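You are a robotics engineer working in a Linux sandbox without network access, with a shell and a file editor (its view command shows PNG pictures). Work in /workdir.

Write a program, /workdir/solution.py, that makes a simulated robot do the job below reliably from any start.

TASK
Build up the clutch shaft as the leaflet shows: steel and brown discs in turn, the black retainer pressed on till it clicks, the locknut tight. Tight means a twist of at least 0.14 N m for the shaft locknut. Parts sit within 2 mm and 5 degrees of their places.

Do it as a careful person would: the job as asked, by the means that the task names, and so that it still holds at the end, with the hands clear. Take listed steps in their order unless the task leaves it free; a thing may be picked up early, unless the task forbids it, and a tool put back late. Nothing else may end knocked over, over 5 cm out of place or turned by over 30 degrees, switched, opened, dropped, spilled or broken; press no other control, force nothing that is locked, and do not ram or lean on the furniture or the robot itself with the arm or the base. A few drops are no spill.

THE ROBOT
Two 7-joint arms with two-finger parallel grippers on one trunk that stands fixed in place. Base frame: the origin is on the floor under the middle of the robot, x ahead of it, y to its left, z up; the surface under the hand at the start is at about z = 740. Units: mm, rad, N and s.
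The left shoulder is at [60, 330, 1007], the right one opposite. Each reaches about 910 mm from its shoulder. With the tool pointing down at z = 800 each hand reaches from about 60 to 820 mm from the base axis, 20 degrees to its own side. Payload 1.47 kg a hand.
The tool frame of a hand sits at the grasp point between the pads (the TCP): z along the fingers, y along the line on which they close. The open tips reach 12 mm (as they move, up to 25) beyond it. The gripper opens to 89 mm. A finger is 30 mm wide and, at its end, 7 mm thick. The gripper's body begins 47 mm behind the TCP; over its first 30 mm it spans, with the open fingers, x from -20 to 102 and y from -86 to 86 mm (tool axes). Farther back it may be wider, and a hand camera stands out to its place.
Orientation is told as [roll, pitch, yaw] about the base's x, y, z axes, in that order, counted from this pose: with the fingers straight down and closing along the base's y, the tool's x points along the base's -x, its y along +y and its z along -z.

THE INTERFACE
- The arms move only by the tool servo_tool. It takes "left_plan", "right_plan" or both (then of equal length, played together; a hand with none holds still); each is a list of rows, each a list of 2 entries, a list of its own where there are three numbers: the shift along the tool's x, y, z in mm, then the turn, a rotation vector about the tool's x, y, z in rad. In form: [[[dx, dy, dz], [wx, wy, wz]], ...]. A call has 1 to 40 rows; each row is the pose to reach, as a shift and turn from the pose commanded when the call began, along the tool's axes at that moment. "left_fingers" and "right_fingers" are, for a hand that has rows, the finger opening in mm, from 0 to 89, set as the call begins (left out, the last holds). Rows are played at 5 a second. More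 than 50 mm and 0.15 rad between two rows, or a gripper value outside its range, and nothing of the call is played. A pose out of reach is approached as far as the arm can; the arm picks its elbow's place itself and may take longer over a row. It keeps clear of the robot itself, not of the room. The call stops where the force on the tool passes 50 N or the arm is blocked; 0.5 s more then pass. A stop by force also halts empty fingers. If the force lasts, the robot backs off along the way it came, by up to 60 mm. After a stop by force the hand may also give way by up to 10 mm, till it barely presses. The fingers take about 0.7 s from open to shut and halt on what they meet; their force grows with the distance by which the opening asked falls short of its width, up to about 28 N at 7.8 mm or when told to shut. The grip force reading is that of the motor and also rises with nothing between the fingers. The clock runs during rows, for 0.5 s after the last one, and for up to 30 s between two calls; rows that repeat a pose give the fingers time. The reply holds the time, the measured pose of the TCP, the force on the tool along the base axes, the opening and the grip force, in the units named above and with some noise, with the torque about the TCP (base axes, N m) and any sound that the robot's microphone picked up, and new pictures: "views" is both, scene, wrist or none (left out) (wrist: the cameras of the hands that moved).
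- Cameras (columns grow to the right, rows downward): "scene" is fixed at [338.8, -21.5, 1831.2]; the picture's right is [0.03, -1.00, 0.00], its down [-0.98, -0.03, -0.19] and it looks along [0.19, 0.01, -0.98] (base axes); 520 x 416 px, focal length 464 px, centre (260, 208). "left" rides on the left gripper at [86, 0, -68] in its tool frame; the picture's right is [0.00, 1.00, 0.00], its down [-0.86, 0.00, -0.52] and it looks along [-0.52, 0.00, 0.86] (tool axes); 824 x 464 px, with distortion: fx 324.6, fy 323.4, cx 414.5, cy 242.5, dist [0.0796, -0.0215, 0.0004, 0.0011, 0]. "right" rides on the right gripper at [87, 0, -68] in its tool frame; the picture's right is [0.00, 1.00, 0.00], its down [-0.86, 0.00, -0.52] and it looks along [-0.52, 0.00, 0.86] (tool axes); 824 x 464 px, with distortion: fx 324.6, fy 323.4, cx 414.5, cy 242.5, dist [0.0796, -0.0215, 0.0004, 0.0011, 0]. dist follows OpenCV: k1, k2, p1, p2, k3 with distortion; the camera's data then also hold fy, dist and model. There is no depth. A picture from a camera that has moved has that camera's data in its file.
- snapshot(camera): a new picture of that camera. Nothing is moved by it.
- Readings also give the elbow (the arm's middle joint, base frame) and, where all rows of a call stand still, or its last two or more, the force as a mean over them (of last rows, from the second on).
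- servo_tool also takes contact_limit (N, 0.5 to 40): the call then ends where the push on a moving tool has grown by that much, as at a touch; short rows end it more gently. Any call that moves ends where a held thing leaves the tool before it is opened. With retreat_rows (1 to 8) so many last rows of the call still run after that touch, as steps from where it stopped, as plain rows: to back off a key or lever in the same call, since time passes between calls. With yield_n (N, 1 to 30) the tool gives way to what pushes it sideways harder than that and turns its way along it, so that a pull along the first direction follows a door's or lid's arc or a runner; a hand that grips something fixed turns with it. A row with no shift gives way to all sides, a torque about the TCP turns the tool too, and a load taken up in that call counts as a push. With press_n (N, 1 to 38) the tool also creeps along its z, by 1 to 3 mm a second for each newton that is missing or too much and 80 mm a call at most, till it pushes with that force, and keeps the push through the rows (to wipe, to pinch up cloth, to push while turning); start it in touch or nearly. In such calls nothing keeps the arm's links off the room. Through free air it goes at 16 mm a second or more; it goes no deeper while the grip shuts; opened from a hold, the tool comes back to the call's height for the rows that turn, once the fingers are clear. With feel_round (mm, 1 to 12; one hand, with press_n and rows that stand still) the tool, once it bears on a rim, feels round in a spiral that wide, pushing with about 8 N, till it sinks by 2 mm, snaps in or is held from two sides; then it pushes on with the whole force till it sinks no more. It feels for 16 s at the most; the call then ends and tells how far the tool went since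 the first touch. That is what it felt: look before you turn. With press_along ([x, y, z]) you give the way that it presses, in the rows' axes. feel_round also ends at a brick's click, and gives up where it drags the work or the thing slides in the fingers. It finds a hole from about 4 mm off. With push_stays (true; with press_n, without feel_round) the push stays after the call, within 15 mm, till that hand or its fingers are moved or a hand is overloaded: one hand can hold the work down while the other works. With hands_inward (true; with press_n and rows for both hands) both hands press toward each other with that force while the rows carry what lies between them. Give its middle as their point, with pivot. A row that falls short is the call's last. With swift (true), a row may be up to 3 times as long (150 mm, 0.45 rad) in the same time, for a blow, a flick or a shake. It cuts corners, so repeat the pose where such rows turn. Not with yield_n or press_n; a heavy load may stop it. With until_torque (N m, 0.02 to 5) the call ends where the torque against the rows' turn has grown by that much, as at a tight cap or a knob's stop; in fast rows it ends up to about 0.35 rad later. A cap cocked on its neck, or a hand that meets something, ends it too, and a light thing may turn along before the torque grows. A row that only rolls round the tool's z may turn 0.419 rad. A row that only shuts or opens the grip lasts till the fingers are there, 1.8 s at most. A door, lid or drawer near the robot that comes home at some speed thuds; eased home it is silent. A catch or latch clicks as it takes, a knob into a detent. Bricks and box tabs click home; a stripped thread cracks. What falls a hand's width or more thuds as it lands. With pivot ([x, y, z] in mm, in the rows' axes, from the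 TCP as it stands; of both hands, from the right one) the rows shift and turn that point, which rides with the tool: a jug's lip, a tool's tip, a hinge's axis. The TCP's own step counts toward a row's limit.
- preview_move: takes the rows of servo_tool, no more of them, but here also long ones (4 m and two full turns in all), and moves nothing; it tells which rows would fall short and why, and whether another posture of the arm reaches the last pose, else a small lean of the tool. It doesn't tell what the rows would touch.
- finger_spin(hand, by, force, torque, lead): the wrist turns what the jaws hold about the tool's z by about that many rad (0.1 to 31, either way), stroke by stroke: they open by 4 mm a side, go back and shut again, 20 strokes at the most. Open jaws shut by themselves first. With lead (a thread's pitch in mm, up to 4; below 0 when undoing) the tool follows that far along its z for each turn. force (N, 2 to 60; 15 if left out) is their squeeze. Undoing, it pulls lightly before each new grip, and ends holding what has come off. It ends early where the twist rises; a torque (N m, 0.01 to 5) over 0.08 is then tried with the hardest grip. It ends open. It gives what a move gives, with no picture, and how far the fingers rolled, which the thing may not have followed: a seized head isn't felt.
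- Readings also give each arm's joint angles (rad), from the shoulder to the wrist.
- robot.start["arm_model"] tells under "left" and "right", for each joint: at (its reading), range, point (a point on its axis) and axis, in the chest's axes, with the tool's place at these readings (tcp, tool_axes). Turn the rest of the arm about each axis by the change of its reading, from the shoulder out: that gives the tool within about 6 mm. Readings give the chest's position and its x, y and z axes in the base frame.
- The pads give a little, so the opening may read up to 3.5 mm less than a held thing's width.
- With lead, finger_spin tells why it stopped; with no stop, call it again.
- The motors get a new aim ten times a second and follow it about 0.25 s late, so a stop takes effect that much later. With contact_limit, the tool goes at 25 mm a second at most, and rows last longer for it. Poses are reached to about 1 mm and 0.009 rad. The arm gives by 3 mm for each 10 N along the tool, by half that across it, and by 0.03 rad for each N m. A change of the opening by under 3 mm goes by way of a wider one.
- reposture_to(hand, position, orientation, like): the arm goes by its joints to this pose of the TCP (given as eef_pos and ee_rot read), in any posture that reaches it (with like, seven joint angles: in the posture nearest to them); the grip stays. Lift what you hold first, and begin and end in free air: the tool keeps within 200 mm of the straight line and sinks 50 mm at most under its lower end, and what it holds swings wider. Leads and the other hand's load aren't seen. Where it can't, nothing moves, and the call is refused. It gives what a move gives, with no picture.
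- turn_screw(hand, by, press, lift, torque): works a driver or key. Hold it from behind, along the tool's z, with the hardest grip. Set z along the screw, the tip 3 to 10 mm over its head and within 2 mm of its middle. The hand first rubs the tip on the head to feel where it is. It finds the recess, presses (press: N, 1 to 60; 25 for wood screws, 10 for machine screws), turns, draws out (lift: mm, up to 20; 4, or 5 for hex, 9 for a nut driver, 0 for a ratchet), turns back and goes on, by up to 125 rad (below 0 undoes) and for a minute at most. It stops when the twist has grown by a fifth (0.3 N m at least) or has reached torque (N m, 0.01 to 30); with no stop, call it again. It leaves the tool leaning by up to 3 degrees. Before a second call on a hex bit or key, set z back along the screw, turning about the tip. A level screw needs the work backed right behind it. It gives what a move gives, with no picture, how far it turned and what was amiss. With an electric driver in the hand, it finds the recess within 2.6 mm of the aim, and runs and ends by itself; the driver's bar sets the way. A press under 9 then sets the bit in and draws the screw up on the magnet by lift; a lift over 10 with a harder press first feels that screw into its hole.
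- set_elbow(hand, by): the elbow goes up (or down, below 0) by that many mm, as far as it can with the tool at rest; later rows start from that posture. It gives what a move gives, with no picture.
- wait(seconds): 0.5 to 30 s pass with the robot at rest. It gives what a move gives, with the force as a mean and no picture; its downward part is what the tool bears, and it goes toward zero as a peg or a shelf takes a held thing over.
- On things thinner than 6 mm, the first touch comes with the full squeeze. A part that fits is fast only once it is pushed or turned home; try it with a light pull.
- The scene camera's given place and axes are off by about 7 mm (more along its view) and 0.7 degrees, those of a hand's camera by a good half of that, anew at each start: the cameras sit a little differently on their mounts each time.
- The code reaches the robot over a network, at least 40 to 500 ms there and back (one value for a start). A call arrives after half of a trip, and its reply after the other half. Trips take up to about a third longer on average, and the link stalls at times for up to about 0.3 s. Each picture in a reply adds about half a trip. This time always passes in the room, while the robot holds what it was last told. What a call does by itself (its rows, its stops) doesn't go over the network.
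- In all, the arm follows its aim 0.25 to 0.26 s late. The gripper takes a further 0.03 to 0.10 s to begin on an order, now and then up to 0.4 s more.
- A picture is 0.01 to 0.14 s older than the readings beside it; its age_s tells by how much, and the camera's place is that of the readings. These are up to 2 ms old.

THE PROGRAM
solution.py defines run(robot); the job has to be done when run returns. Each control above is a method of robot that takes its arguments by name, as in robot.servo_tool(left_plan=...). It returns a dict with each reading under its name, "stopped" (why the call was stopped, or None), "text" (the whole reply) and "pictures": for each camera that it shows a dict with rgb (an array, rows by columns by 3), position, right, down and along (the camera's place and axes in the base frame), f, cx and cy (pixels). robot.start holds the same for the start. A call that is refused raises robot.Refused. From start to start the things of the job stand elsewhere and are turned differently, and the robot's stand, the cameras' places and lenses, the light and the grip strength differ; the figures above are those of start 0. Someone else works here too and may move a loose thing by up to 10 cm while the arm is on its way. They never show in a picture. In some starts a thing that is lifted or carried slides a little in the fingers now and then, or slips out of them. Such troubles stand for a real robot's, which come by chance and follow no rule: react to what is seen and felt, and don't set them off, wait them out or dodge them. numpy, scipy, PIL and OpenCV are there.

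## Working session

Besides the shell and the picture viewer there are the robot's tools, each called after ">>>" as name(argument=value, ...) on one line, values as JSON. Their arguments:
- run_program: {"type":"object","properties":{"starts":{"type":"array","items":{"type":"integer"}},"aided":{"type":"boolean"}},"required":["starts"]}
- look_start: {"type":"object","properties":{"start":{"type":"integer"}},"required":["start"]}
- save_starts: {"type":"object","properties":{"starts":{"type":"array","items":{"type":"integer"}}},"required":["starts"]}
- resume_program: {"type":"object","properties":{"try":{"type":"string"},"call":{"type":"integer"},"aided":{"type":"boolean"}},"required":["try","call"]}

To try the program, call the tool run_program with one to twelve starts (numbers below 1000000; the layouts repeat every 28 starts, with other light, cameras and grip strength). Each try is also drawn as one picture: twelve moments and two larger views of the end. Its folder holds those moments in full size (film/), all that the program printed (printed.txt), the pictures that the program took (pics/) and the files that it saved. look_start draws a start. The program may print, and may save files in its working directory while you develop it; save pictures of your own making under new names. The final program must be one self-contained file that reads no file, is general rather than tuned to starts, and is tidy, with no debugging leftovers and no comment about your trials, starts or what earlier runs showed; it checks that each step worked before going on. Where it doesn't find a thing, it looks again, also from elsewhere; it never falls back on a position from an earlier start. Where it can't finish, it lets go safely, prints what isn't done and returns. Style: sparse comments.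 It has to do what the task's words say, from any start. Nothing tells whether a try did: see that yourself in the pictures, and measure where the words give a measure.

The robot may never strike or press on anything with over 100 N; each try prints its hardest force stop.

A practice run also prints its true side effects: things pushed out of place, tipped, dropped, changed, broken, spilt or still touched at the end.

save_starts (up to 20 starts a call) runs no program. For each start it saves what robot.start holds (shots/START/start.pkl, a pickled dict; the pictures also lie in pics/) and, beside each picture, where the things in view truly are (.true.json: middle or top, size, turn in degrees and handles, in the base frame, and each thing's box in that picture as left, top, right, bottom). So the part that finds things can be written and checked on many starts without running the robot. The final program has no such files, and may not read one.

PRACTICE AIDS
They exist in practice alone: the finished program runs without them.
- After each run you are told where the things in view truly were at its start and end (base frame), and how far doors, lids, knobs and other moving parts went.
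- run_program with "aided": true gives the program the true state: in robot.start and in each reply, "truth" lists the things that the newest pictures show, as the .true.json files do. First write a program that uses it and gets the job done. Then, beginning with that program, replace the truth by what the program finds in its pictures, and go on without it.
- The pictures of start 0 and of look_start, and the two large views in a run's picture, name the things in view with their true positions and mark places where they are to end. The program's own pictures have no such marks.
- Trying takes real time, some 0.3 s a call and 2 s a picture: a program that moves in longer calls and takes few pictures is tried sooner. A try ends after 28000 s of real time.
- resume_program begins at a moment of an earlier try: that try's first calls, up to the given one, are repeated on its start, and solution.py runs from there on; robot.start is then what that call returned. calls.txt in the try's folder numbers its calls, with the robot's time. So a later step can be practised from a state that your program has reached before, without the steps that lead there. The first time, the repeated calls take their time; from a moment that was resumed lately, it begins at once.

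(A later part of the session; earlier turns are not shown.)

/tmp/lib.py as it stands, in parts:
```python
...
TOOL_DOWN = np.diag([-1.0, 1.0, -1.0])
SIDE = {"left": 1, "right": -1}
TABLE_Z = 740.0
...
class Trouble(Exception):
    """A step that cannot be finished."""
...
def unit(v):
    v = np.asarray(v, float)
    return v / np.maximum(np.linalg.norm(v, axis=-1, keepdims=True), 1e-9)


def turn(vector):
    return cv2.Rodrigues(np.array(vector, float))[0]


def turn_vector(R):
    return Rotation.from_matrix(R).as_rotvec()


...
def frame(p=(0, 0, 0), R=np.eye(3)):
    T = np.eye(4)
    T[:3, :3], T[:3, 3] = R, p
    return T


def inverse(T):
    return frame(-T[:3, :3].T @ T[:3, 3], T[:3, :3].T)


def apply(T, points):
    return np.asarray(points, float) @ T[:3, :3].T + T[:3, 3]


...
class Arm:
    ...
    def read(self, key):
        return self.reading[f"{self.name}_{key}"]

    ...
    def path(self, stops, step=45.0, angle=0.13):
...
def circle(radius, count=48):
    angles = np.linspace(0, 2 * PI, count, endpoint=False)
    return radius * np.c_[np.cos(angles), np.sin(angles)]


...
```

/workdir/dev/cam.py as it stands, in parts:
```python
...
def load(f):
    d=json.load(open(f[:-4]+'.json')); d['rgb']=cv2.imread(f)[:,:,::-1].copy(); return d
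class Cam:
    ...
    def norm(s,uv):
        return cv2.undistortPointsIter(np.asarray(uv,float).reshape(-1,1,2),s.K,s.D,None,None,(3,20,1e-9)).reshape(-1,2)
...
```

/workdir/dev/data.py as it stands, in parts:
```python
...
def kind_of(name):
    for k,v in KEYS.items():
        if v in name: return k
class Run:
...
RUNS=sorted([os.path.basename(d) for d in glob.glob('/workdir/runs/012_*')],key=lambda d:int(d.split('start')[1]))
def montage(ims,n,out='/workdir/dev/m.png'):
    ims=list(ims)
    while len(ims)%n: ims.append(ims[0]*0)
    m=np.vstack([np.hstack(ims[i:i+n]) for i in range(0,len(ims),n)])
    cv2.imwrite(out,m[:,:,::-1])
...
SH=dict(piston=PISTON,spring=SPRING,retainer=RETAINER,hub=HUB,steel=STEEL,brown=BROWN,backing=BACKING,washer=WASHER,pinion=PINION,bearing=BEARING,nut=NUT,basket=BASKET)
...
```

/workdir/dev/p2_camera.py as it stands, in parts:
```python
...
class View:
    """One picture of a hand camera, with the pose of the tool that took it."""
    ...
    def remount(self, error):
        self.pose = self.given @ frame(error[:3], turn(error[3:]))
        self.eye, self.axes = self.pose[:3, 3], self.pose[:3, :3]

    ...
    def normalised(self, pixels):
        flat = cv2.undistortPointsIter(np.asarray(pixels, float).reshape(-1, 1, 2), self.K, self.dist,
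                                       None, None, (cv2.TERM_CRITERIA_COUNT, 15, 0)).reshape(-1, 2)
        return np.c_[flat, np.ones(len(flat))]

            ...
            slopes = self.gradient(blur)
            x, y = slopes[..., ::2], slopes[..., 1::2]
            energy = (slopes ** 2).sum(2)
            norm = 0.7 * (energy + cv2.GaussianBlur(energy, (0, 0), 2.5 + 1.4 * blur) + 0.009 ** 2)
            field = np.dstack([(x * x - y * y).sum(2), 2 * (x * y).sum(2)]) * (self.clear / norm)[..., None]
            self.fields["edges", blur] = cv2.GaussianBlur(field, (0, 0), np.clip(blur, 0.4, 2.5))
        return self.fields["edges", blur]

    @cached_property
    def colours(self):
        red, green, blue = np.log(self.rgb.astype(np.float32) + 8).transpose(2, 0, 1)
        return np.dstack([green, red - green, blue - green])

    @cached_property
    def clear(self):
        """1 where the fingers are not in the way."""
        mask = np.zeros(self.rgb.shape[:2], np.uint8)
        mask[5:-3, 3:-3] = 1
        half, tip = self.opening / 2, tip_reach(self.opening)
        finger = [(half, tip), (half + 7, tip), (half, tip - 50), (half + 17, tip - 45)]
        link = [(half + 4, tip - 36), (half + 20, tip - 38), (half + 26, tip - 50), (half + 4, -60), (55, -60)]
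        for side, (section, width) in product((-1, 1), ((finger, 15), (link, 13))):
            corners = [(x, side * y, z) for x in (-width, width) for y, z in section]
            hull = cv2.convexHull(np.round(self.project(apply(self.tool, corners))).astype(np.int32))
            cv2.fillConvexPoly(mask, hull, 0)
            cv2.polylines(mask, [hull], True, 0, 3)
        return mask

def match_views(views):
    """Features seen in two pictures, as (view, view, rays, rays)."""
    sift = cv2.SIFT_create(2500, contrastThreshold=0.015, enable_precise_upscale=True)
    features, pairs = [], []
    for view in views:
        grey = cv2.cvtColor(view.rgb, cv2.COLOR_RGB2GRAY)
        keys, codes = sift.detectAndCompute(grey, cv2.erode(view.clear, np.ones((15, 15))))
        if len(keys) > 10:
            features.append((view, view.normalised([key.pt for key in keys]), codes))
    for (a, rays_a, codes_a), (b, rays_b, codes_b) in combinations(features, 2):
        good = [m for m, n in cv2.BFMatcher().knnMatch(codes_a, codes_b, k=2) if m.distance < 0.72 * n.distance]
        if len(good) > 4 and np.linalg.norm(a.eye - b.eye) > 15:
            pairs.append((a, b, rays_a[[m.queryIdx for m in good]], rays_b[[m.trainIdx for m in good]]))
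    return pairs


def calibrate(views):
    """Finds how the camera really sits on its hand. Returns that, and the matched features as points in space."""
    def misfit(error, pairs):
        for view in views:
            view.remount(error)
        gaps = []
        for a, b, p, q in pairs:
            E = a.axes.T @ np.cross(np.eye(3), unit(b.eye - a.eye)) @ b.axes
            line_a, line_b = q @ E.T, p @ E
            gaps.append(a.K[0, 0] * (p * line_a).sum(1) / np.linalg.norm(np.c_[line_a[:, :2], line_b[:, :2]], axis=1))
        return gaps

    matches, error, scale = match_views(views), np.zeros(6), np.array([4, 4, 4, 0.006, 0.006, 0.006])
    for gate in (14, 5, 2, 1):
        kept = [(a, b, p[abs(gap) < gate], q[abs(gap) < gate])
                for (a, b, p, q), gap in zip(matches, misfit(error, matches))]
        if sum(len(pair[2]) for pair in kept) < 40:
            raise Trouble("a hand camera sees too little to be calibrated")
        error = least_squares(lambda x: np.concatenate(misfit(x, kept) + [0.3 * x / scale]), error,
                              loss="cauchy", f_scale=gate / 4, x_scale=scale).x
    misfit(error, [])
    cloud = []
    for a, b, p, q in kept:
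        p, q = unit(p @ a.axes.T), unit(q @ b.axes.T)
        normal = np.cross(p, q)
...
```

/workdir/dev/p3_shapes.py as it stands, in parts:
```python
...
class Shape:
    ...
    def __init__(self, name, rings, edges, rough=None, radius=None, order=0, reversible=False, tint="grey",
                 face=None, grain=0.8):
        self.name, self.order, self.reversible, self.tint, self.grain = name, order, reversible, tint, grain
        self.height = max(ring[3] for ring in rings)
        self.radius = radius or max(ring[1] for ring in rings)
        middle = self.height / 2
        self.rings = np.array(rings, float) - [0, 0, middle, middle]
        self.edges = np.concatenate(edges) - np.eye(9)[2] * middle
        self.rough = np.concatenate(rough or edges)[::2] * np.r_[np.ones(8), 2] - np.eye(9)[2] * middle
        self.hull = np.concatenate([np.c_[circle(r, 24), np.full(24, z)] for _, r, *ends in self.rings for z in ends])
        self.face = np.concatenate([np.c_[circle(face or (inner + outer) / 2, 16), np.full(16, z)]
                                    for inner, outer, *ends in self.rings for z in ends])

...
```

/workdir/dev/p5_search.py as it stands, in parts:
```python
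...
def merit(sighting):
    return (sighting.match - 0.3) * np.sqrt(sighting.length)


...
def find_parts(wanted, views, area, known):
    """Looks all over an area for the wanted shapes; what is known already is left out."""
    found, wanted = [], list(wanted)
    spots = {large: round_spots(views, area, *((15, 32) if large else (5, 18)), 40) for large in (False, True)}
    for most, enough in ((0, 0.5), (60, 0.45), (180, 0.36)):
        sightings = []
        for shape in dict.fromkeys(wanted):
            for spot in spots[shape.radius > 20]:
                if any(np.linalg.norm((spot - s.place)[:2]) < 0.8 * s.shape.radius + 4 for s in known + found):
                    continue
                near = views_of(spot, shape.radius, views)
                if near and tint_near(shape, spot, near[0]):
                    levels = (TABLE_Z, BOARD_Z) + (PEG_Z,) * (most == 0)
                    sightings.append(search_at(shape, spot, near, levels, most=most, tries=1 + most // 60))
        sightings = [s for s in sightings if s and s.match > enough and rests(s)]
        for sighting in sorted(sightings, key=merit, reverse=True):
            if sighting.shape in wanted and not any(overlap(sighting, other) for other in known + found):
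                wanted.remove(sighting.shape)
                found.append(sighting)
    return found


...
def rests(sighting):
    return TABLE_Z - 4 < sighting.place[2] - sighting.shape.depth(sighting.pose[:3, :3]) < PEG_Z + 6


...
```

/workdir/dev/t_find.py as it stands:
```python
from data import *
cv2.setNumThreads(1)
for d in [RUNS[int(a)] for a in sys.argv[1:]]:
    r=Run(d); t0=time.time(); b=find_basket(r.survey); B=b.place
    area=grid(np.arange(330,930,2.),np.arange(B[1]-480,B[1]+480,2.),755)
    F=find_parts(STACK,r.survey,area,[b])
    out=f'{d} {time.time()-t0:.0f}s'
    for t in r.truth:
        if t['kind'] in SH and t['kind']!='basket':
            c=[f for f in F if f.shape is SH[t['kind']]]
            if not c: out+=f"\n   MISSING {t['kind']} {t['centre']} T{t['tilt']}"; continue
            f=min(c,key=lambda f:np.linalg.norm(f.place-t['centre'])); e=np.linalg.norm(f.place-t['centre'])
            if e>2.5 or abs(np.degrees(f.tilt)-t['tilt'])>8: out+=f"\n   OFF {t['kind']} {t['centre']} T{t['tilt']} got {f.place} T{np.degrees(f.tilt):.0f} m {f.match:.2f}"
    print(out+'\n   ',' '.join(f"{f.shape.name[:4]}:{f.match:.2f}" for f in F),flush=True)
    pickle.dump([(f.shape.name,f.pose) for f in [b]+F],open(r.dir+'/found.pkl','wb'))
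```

```bash
cd /workdir/dev; cat > t_cal2.py <<'EOF'
from data import *
def Tread(v): return frame(v.read[v.cam+'_eef_pos'],Rotation.from_euler('xyz',v.read[v.cam+'_ee_rot']).as_matrix()@TOOL_DOWN)
for d in (RUNS[0],RUNS[6],RUNS[9]):
    r=Run(d)
    for h in SIDE:
      for V in ([v for v in r.survey if v.cam==h],[v for v in r.views if v.cam==h][:20]):
        M=match_views(V); p=r.S[V[0].i]['pic']
        def mis(x,M):
            for v in V: v.remount(x[:6])
            o=[]
            for a,b,p,q in M:
                k=np.array([1+x[6],1+x[6],1]); p=p*k; q=q*k
                E=a.axes.T@np.cross(np.eye(3),unit(b.eye-a.eye))@b.axes; la,lb=q@E.T,p@E
                o.append(324*(p*la).sum(1)/np.linalg.norm(np.c_[la[:,:2],lb[:,:2]],axis=1))
            return o
        x=np.r_[r.cal[h][0],0]; K=[(a,b,p[abs(g)<2],q[abs(g)<2]) for (a,b,p,q),g in zip(M,mis(x,M))]
        for free in (0,1):
            s=least_squares(lambda x:np.concatenate(mis(x,K)+[[x[6]*(1 if free else 1e5)]]),x,loss='cauchy',f_scale=.5,x_scale=[4,4,4,.006,.006,.006,.01])
            print(d,h,len(V),len(s.fun),'med %.2f'%np.median(abs(s.fun)),s.x[:3],np.degrees(s.x[3:6]),'f %.4f'%s.x[6],'rot read-cam',1000*np.mean([turn_vector(Tread(v)[:3,:3]@v.tool[:3,:3].T) for v in V],0) if free else (p['f'],p['age_s']))
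EOF
python t_cal2.py
```

```text
012_start0 left 8 571 med 0.20 [0.56 3.98 3.03] [ 0.05 -0.16  0.02] f -0.0000 rot read-cam (324.6, 0.052)
012_start0 left 8 571 med 0.19 [1.05 3.49 2.16] [ 0.01 -0.22  0.02] f -0.0042 rot read-cam [ 0.38 -0.2  -0.92]
012_start0 left 20 3009 med 0.22 [0.42 3.8  3.33] [ 0.06 -0.16  0.05] f -0.0000 rot read-cam (324.6, 0.052)
012_start0 left 20 3009 med 0.22 [0.42 3.8  3.32] [ 0.06 -0.16  0.05] f -0.0001 rot read-cam [ 0.4  -0.37 -0.69]
012_start0 right 8 916 med 0.21 [ 5.03  1.13 -5.91] [ 0.08 -0.11  0.27] f -0.0000 rot read-cam (324.6, 0.049)
012_start0 right 8 916 med 0.22 [ 5.07  0.92 -6.34] [ 0.05 -0.12  0.28] f -0.0015 rot read-cam [-0.01 -0.13 -1.32]
012_start0 right 20 6979 med 0.21 [ 4.78  0.67 -5.3 ] [ 0.07 -0.06  0.28] f 0.0000 rot read-cam (324.6, 0.049)
012_start0 right 20 6979 med 0.21 [ 4.82  0.79 -5.04] [ 0.08 -0.07  0.29] f 0.0010 rot read-cam [-0.21 -0.45 -1.  ]
012_start20 left 8 707 med 0.20 [-4.1   0.15  0.55] [ 0.21  0.16 -0.16] f -0.0000 rot read-cam (324.6, 0.089)
012_start20 left 8 707 med 0.19 [-3.69 -0.79 -0.32] [ 0.13  0.1  -0.18] f -0.0049 rot read-cam [0.81 1.52 0.72]
012_start20 left 20 4596 med 0.24 [-3.96  0.15  0.94] [ 0.24  0.14 -0.06] f -0.0000 rot read-cam (324.6, 0.089)
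012_start20 left 20 4596 med 0.24 [-3.82 -0.09  0.17] [ 0.22  0.12 -0.06] f -0.0032 rot read-cam [1.09 1.42 0.78]
012_start20 right 8 892 med 0.48 [-4.56  1.66 -2.47] [0.44 0.8  0.28] f 0.0000 rot read-cam (324.6, 0.077)
012_start20 right 8 892 med 0.23 [-2.09 -0.09  0.45] [0.21 0.52 0.2 ] f 0.0112 rot read-cam [0.6  1.44 0.52]
012_start20 right 20 5910 med 0.28 [-2.04 -1.   -2.75] [0.09 0.54 0.17] f 0.0000 rot read-cam (324.6, 0.077)
012_start20 right 20 5910 med 0.27 [-2.06 -0.57 -2.26] [0.12 0.54 0.16] f 0.0029 rot read-cam [0.57 1.33 0.84]
012_start27 left 8 611 med 0.22 [ 2.04  5.67 -4.2 ] [ 0.05  0.07 -0.16] f -0.0000 rot read-cam (324.6, 0.036)
012_start27 left 8 611 med 0.22 [ 2.03  5.57 -4.61] [ 0.04  0.07 -0.16] f -0.0014 rot read-cam [ 0.6   0.68 -0.67]
012_start27 left 20 5476 med 0.20 [ 1.59  4.66 -3.15] [ 0.02  0.11 -0.14] f 0.0000 rot read-cam (324.6, 0.036)
012_start27 left 20 5476 med 0.20 [ 1.58  4.66 -3.12] [ 0.02  0.12 -0.14] f 0.0001 rot read-cam [ 0.61  0.7  -0.67]
012_start27 right 8 807 med 0.25 [-3.42  2.3   5.46] [ 0.14 -0.21 -0.16] f -0.0000 rot read-cam (324.6, 0.035)
012_start27 right 8 807 med 0.25 [-3.43  2.31  5.43] [ 0.14 -0.21 -0.16] f -0.0001 rot read-cam [ 0.58  0.8  -0.83]
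012_start27 right 20 6813 med 0.24 [-3.03  2.    5.87] [ 0.16 -0.23 -0.14] f 0.0000 rot read-cam (324.6, 0.035)
012_start27 right 20 6813 med 0.23 [-3.01  2.24  6.2 ] [ 0.18 -0.23 -0.15] f 0.0015 rot read-cam [ 0.41  0.71 -0.75]
```

```bash
cd /workdir/dev; cat > t_cal3.py <<'EOF'
from data import *
def Tread(v): return frame(v.read[v.cam+'_eef_pos'],Rotation.from_euler('xyz',v.read[v.cam+'_ee_rot']).as_matrix()@TOOL_DOWN)
r=Run(RUNS[6]); V=[v for v in r.survey if v.cam=='right']; x=np.r_[-2.04,-1,-2.75,np.radians([.09,.54,.17])]
for v in V: v.remount(x); print(v.i,Tread(v)[:3,3]-v.tool[:3,3],1000*turn_vector(Tread(v)[:3,:3]@v.tool[:3,:3].T),r.S[v.i]['pic']['age_s'])
for a,b,p,q in match_views(V):
    E=a.axes.T@np.cross(np.eye(3),unit(b.eye-a.eye))@b.axes; la,lb=q@E.T,p@E
    g=324*(p*la).sum(1)/np.linalg.norm(np.c_[la[:,:2],lb[:,:2]],axis=1); m=abs(g)<4
    if m.sum()>8: print(a.i,b.i,m.sum(),'%.2f %.2f'%(np.median(g[m]),g[m].std()))
EOF
python t_cal3.py; grep ' r servo' ../runs/012_start20/log.txt | head -12 | cut -c1-170
```

```text
8 [0. 0. 0.] [0.   1.99 1.41] 0.077
9 [0.19 0.19 0.05] [0.19 1.7  1.51] 0.085
10 [ 0.    0.03 -0.07] [-0.29  1.52 -0.86] 0.069
11 [-0.13 -0.17  0.  ] [1.69 1.85 2.64] 0.082
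12 [-0.13  0.08 -0.01] [0.34 0.89 0.26] 0.075
13 [-0.01 -0.24  0.05] [1.49 0.97 0.49] 0.073
14 [-0.11 -0.01  0.17] [ 0.4   1.59 -1.19] 0.089
15 [-0.15  0.12  0.08] [ 0.94  1.03 -0.12] 0.083
8 9 55 0.03 0.81
8 10 27 0.07 1.16
8 11 12 0.17 1.18
8 13 11 0.07 0.66
8 14 13 -0.01 0.36
9 10 66 0.27 0.68
9 11 73 -0.02 0.34
9 12 33 -0.01 0.58
9 13 13 0.19 1.61
10 11 113 0.07 0.68
10 12 75 0.24 0.70
10 13 12 -0.07 1.96
10 14 25 0.10 0.90
11 12 119 0.04 0.41
11 13 23 -0.42 0.99
11 14 34 0.21 0.83
12 13 71 -0.08 0.91
12 14 71 0.07 0.53
13 14 49 0.30 1.08
14 15 21 0.08 0.87
      #2 5s r servo [329.2, -450.6, 1020.3] [0.0, 0.004, -1.005] F [0.1, -0.2, 0.6] w 88.7 0.0 q7 -1.854 
      #20 34s r servo [400.2, -299.6, 1029.5] [-0.002, 0.143, -0.299] F [0.0, 0.3, -0.3] w 88.7 0.1 q7 -2.234 
      #22 37s r servo [450.3, -99.5, 1019.9] [0.0, -0.003, 0.002] F [-0.4, -0.1, 0.2] w 88.7 0.0 q7 -2.349 
      #24 40s r servo [589.2, -60.1, 999.7] [0.0, -0.005, -1.102] F [0.1, 1.2, 0.0] w 88.7 0.0 q7 -1.262 
      #26 43s r servo [659.4, -139.9, 990.1] [0.004, 0.002, -0.052] F [-0.6, 0.3, 0.5] w 88.7 0.0 q7 -2.428 
      #28 46s r servo [719.6, -199.9, 998.9] [-0.005, -0.447, -0.298] F [0.3, -0.3, 0.1] w 88.7 0.0 q7 -2.091 
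      #30 48s r servo [670.7, -379.9, 990.3] [0.002, 0.0, -0.498] F [0.3, -0.3, -0.3] w 88.7 0.0 q7 -2.388 
      #32 52s r servo [559.0, -229.8, 1009.2] [0.002, -0.002, -1.901] F [0.4, -0.2, 0.3] w 88.7 0.1 q7 -0.894 
      #34 55s r servo [499.4, -280.6, 1019.2] [-0.005, 0.0, -3.1] F [0.0, 0.2, -0.7] w 88.7 0.0 q7 -0.096 
      #36 60s r servo [330.4, -450.7, 1019.8] [0.0, -0.003, -1.0] F [0.1, -0.6, 0.1] w 88.7 0.0 q7 -2.752 
      #68 112s r servo [455.4, -147.4, 915.8] [0.0, 0.003, -1.063] F [0.8, 0.3, -0.7] w 88.7 0.0 q7 -1.808 
      #70 115s r servo [455.2, -147.2, 904.8] [0.257, -0.434, -0.128] F [0.7, 0.7, -0.3] w 88.7 0.0 q7 -3.058 
```

```bash
cd /workdir/dev; python - <<'EOF'
s=open('p2_camera.py').read()
a=s.index("def match_views")
s=s[:a]+'''def match_views(views):
    """Features seen in two pictures: the numbers of the two views, the two rays, and a weight."""
    seen = [(n, *view.features) for n, view in enumerate(views) if len(view.features[0]) > 10]
    rows = [np.zeros((0, 9))]
    for (a, rays_a, codes_a), (b, rays_b, codes_b) in combinations(seen, 2):
        likeness = codes_a @ codes_b.T
        best, gaps = likeness.argmax(1), np.sqrt(np.maximum(2 + 2 * np.partition(-likeness, 1)[:, :2], 0))
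        good = (gaps[:, 0] < 0.75 * gaps[:, 1]) & (likeness.argmax(0)[best] == np.arange(len(best)))
        if good.sum() > 4 and np.linalg.norm(views[a].eye - views[b].eye) > 15:
            rows.append(np.c_[np.tile([a, b, (1 + good.sum() / 40) ** -0.5], (good.sum(), 1)),
                              rays_a[good], rays_b[best[good]]])
    rows = np.concatenate(rows)
    return rows[:, 0].astype(int), rows[:, 1].astype(int), rows[:, 3:6], rows[:, 6:], rows[:, 2]


def calibrate(views):
    """Finds how the camera really sits on its hand. Returns that, and the matched features as points in space."""
    a, b, rays_a, rays_b, weight = match_views(views)
    given, scale = np.array([view.given for view in views]), np.array([4, 4, 4, 0.006, 0.006, 0.006])

    def meet(error):
        poses = given @ frame(error[:3], turn(error[3:]))
        p, q = (np.einsum("nij,nj->ni", poses[k, :3, :3], unit(rays)) for k, rays in ((a, rays_a), (b, rays_b)))
        base, normal = poses[b, :3, 3] - poses[a, :3, 3], np.cross(p, q)
        spread = np.linalg.norm(np.c_[np.cross(base, p), np.cross(base, q)], axis=1)
        reach = (np.cross(base, q) * normal).sum(1) / np.maximum((normal ** 2).sum(1), 1e-9)
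        gap = views[0].K[0, 0] * (base * normal).sum(1) / spread
        return gap, poses[a, :3, 3] + p * reach[:, None], np.linalg.norm(normal, axis=1) * np.sign(reach)

    def cost(error, softness):
        return np.r_[usable * weight * np.log1p((meet(error)[0] / softness) ** 2), 0.2 * (error / scale) ** 2]

    def solve(error):
        for softness in (2.0, 0.8, 0.4):
            for _ in range(6):
                gap = meet(error)[0]
                J = np.stack([(meet(error + 0.01 * e)[0] - gap) / 0.01 for e in np.diag(scale)], 1)
                w = usable * weight / (softness ** 2 + gap ** 2)
                pull = J.T @ (w * gap) + 0.2 * error / scale
                error = error - scale * np.linalg.solve(J.T @ (J * w[:, None]) + 0.2 * np.eye(6), pull)
        return error

    gap, points, parallax = meet(np.zeros(6))
    usable = (abs(gap) < 15) & (parallax > 0) & (points[:, 2] > TABLE_Z - 50)
    if usable.sum() < 40:
        raise Trouble("a hand camera sees too little to be calibrated")
    starts = np.r_[np.zeros((1, 6)), np.diag(scale), -np.diag(scale)]
    error = min(map(solve, starts), key=lambda error: cost(error, 0.4).sum())
    for view in views:
        view.remount(error)
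    gap, points, parallax = meet(error)
    return error, points[(abs(gap) < 0.8) & (parallax > 0.15)]
'''
s=s.replace("    @cached_property\n    def colours",'''    @cached_property
    def features(self):
        sift = cv2.SIFT_create(2500, contrastThreshold=0.01, enable_precise_upscale=True)
        keys, codes = sift.detectAndCompute(cv2.cvtColor(self.rgb, cv2.COLOR_RGB2GRAY),
                                            cv2.erode(self.clear, np.ones((15, 15))))
        if not keys:
            return [], []
        return self.normalised([key.pt for key in keys]), np.sqrt(codes / codes.sum(1, keepdims=True))

    @cached_property
    def colours''')
open('p2_camera.py','w').write(s)
EOF
cat > t_cal.py <<'EOF'
from data import *
for d in RUNS:
    r=Run(d,True); B=r.t('basket')['centre']
    for h in SIDE:
        t=time.time(); e,c=calibrate([v for v in r.survey if v.cam==h]); t=time.time()-t
        e2,_=calibrate([v for v in r.views if v.cam==h][:22]); e3,_=calibrate([v for v in r.views if v.cam==h and (v.tag=='survey' or 'basket' in v.tag)])
        f=lambda e:apply(View.MOUNT@frame(e[:3],turn(e[3:]))@inverse(View.MOUNT),[[0,0,20]])[0]
        print(d,h,e[:3],np.degrees(e[3:]),len(c),'tcp err 8:',f(e)-f(e2),'10:',f(e3)-f(e2),round(t,1))
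EOF
python t_cal.py
```

```text
012_start0 left [0.64 4.01 3.01] [ 0.05 -0.17  0.02] 554 tcp err 8: [-0.1   0.28 -0.57] 10: [-0.12  0.06 -0.31] 1.1
012_start0 right [ 5.16  1.02 -5.85] [ 0.06 -0.12  0.27] 815 tcp err 8: [-0.06  0.08 -0.56] 10: [-0.03  0.45 -0.2 ] 1.4
012_start1 left [-0.84  0.68 -4.47] [-0.15  0.11  0.3 ] 645 tcp err 8: [ 0.1  -0.26 -0.56] 10: [ 0.04  0.02 -0.12] 1.0
012_start1 right [ 0.54 -2.88 -5.04] [-0.17  0.2  -0.18] 666 tcp err 8: [ 0.05  0.18 -0.4 ] 10: [0.2  0.24 0.13] 1.2
012_start3 left [ 1.    0.7  -4.21] [-0.28 -0.01  0.1 ] 767 tcp err 8: [-0.12  0.13 -0.11] 10: [-0.12  0.    0.08] 1.2
012_start3 right [-1.62 -0.49 -4.71] [-0.24  0.51 -0.17] 910 tcp err 8: [-0.41  0.15 -0.51] 10: [-0.33  0.19 -0.31] 1.4
012_start5 left [-3.21 -0.62 -5.07] [-0.06  0.23 -0.13] 812 tcp err 8: [ 0.01  0.11 -0.04] 10: [ 0.04  0.1  -0.2 ] 1.3
012_start5 right [ 1.5  -1.27  2.27] [-0.06 -0.12 -0.24] 834 tcp err 8: [ 0.05  0.34 -0.35] 10: [ 0.07  0.42 -0.21] 1.1
012_start12 left [-2.09  3.3  -1.11] [ 0.  -0.  -0.2] 743 tcp err 8: [-0.37  0.09 -0.18] 10: [-0.45 -0.09 -0.08] 0.8
012_start12 right [1.29 3.34 6.92] [-0.14  0.13 -0.02] 473 tcp err 8: [ 0.22 -0.07  0.07] 10: [ 0.1   0.03 -0.22] 0.7
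012_start15 left [-2.33 -0.7  -3.24] [0.01 0.19 0.13] 550 tcp err 8: [-0.61  0.14  0.13] 10: [-0.57 -0.13 -0.34] 0.8
012_start15 right [-3.84  3.09 -0.2 ] [-0.24 -0.18  0.36] 637 tcp err 8: [-0.02  0.32 -0.14] 10: [-0.11  0.27  0.13] 1.0
012_start20 left [-4.07 -0.01  0.69] [ 0.19  0.16 -0.16] 746 tcp err 8: [ 0.2   0.   -0.41] 10: [-0.01 -0.01  0.01] 0.9
012_start20 right [-1.56 -2.02 -2.52] [-0.03  0.46  0.19] 810 tcp err 8: [0.26 0.04 0.16] 10: [0.36 0.07 0.51] 1.4
012_start22 left [2.03 1.92 5.69] [0.43 0.18 0.45] 559 tcp err 8: [-0.03 -0.06 -0.09] 10: [ 0.02  0.06 -0.15] 1.0
012_start22 right [ 0.71  2.79 -6.11] [-0.21  0.11  0.16] 900 tcp err 8: [-0.2  -0.23 -0.58] 10: [-0.16 -0.1  -0.5 ] 1.6
012_start26 left [ 2.66 -0.75  3.99] [-0.01  0.02  0.12] 692 tcp err 8: [0.17 0.08 0.25] 10: [0.24 0.02 0.3 ] 1.3
012_start26 right [ 2.42  1.22 -4.86] [ 0.43  0.08 -0.02] 823 tcp err 8: [-0.02  0.07  0.51] 10: [-0.11  0.1   0.32] 1.3
012_start27 left [ 1.94  5.49 -3.89] [ 0.05  0.08 -0.13] 583 tcp err 8: [-0.2   0.23 -0.95] 10: [-0.16  0.12 -0.45] 1.0
012_start27 right [-3.06  2.88  5.18] [ 0.2  -0.23 -0.17] 687 tcp err 8: [-0.33 -0.27 -0.99] 10: [-0.19 -0.22 -0.54] 1.1
```

```bash
cd /workdir/dev; sed -i 's/((0, 0.5), (60, 0.45), (180, 0.36))/((0, 0.52), (60, 0.48), (180, 0.22))/; s/s.match > enough and rests(s)/s.match > enough * s.shape.crispness and rests(s)/' p5_search.py
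python - <<'EOF'
s=open('p3_shapes.py').read()
s=s.replace("        self.height = max(","        self.crispness = 1.0 if grain < 1 else 0.7\n        self.height = max(")
open('p3_shapes.py','w').write(s)
s=open('p4_fit.py').read()
open('p4_fit.py','w').write(s)
s=open('p5_search.py').read()
s=s.replace("(sighting.match - 0.3) * np.sqrt","(sighting.match / sighting.shape.crispness - 0.15) * np.sqrt")
open('p5_search.py','w').write(s)
s=open('t_find.py').read()
s=s.replace("cv2.setNumThreads(1)\n","cv2.setNumThreads(1)\nimport data\nALL=[]; _sa=data.search_at\ndef spy(*a,**k):\n    s=_sa(*a,**k); ALL.append(s); return s\ndata.search_at=spy\n")
s=s.replace("    print(out+","    fp={}\n    for s in ALL:\n        if s and rests(s) and min(np.linalg.norm(s.place-t['centre']) for t in r.truth if SH.get(t['kind']) is s.shape)>8 and s.match>.17: fp[s.shape.name[:4]]=max(fp.get(s.shape.name[:4],(0,)),(round(float(s.match),2),min(r.truth,key=lambda t:np.linalg.norm(s.place-t['centre']))['kind'] if min(np.linalg.norm(s.place-t['centre']) for t in r.truth)<25 else '-'))\n    ALL.clear(); out+=f' FP {fp}'\n    print(out+").replace("for f in F),flush","for f in F if f.match<.55),flush")
open('t_find.py','w').write(s)
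EOF
export OMP_NUM_THREADS=1 OPENBLAS_NUM_THREADS=1; (timeout 560 python t_find.py 0 1 2 3 4 > /tmp/a.txt 2>&1 &  timeout 560 python t_find.py 5 6 7 8 9 > /tmp/b.txt 2>&1; wait); cat /tmp/a.txt /tmp/b.txt | tr -d "'()"
```

```text
012_start0 13s FP {pist: 0.29, -, reta: 0.21, -, hub: 0.21, -, stee: 0.25, piston, back: 0.19, -, lock: 0.41, retainer}
    pini:0.44
012_start1 27s FP {pist: 0.32, -, reta: 0.24, -, hub: 0.28, -, stee: 0.27, piston, back: 0.23, -, lock: 0.41, retainer}
    hub:0.48 pini:0.21
012_start3 27s FP {pist: 0.34, -, hub: 0.29, -, stee: 0.31, piston, back: 0.25, -, lock: 0.38, piston}
    pini:0.39 spri:0.52 hub:0.47
012_start5 31s FP {pist: 0.31, hub, reta: 0.19, hub, hub: 0.27, -, stee: 0.25, piston, back: 0.23, -, lock: 0.45, retainer}
    pini:0.39 hub:0.47
012_start12 20s FP {pist: 0.28, bearing, reta: 0.31, nut, hub: 0.24, -, stee: 0.28, piston, lock: 0.34, piston}
    pini:0.37 lock:0.49
012_start15 37s
   OFF hub [789.0, -358.0, 762.0] T25 got [ 790.33 -361.08  757.32] T17 m 0.33 FP {pist: 0.27, pinion, stee: 0.27, piston, lock: 0.35, piston, reta: 0.24, -, hub: 0.26, -}
    pini:0.43 lock:0.51 reta:0.47 hub:0.33
012_start20 15s
   MISSING bearing [780.0, -404.0, 755.0] T44
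   OFF retainer [629.0, 255.0, 753.0] T43 got [629.41 253.13 749.81] T28 m 0.50 FP {pist: 0.34, -, reta: 0.38, -, hub: 0.23, piston, stee: 0.26, piston, back: 0.24, -, lock: 0.38, piston}
    pini:0.43 hub:0.54 reta:0.50 spri:0.52
012_start22 26s FP {pist: 0.29, -, reta: 0.18, -, hub: 0.21, piston, stee: 0.3, piston, back: 0.21, -, lock: 0.4, retainer}
    hub:0.54 lock:0.52 pini:0.32
012_start26 36s FP {pist: 0.28, -, hub: 0.2, piston, stee: 0.26, piston, back: 0.18, -, lock: 0.4, nut}
    spri:0.50 pini:0.25
012_start27 28s
   OFF washer [580.0, -195.0, 762.0] T0 got [ 580.76 -195.76  764.71] T7 m 0.73 FP {pist: 0.29, pinion, hub: 0.27, -, stee: 0.26, piston, lock: 0.36, piston}
    pini:0.40 lock:0.52 hub:0.41
```

```bash
cd /workdir/dev
cat > t_cloud.py <<'EOF'
from data import *
import matplotlib
EOF
python - <<'EOF'
import sys; sys.path.insert(0,'.')
from data import *
ims=[]
for d in RUNS[:8]:
    r=Run(d); B=np.array(r.t('basket')['centre']); c=np.concatenate([r.cal[h][1] for h in SIDE])-[B[0],B[1],0]
    im=np.full((450,800,3),255,np.uint8)
    f=lambda x,y:(int(400-y/2),int(280-x/2))
    cv2.rectangle(im,f(-80,370),f(220,-370),(0,0,0)); cv2.rectangle(im,f(233,210),f(427,-210),(0,0,0))
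    for p in c[np.argsort(c[:,2])]:
        k=np.clip((p[2]-740)/160,0,1); col=(200,200,200) if p[2]<758 else tuple(int(x) for x in cv2.applyColorMap(np.uint8([[255*k]]),cv2.COLORMAP_JET)[0,0,::-1])
        cv2.circle(im,f(*p[:2]),2,col,-1)
    ims.append(cv2.resize(im,None,fx=.75,fy=.75,interpolation=cv2.INTER_AREA))
montage(ims[:6],3)
import pickle
S=pickle.load(open(r.dir+'/shots.pkl','rb')); seen={}
for s in S:
    for t in s['truth']:
        if not kind_of(t['name']) and 'size' in t: seen[t['name']]=t
print(B)
for t in seen.values(): print({x:y for x,y in t.items() if x!='box'})
EOF
```

```text
[555. -20. 811.]
{'name': 'hex key set', 'centre': [945.0, -490.0, 754.0], 'size': [105.0, 36.0, 28.0], 'yaw': 102.0, 'tilt': 0, 'foot_top_z': [740.0, 768.0]}
```

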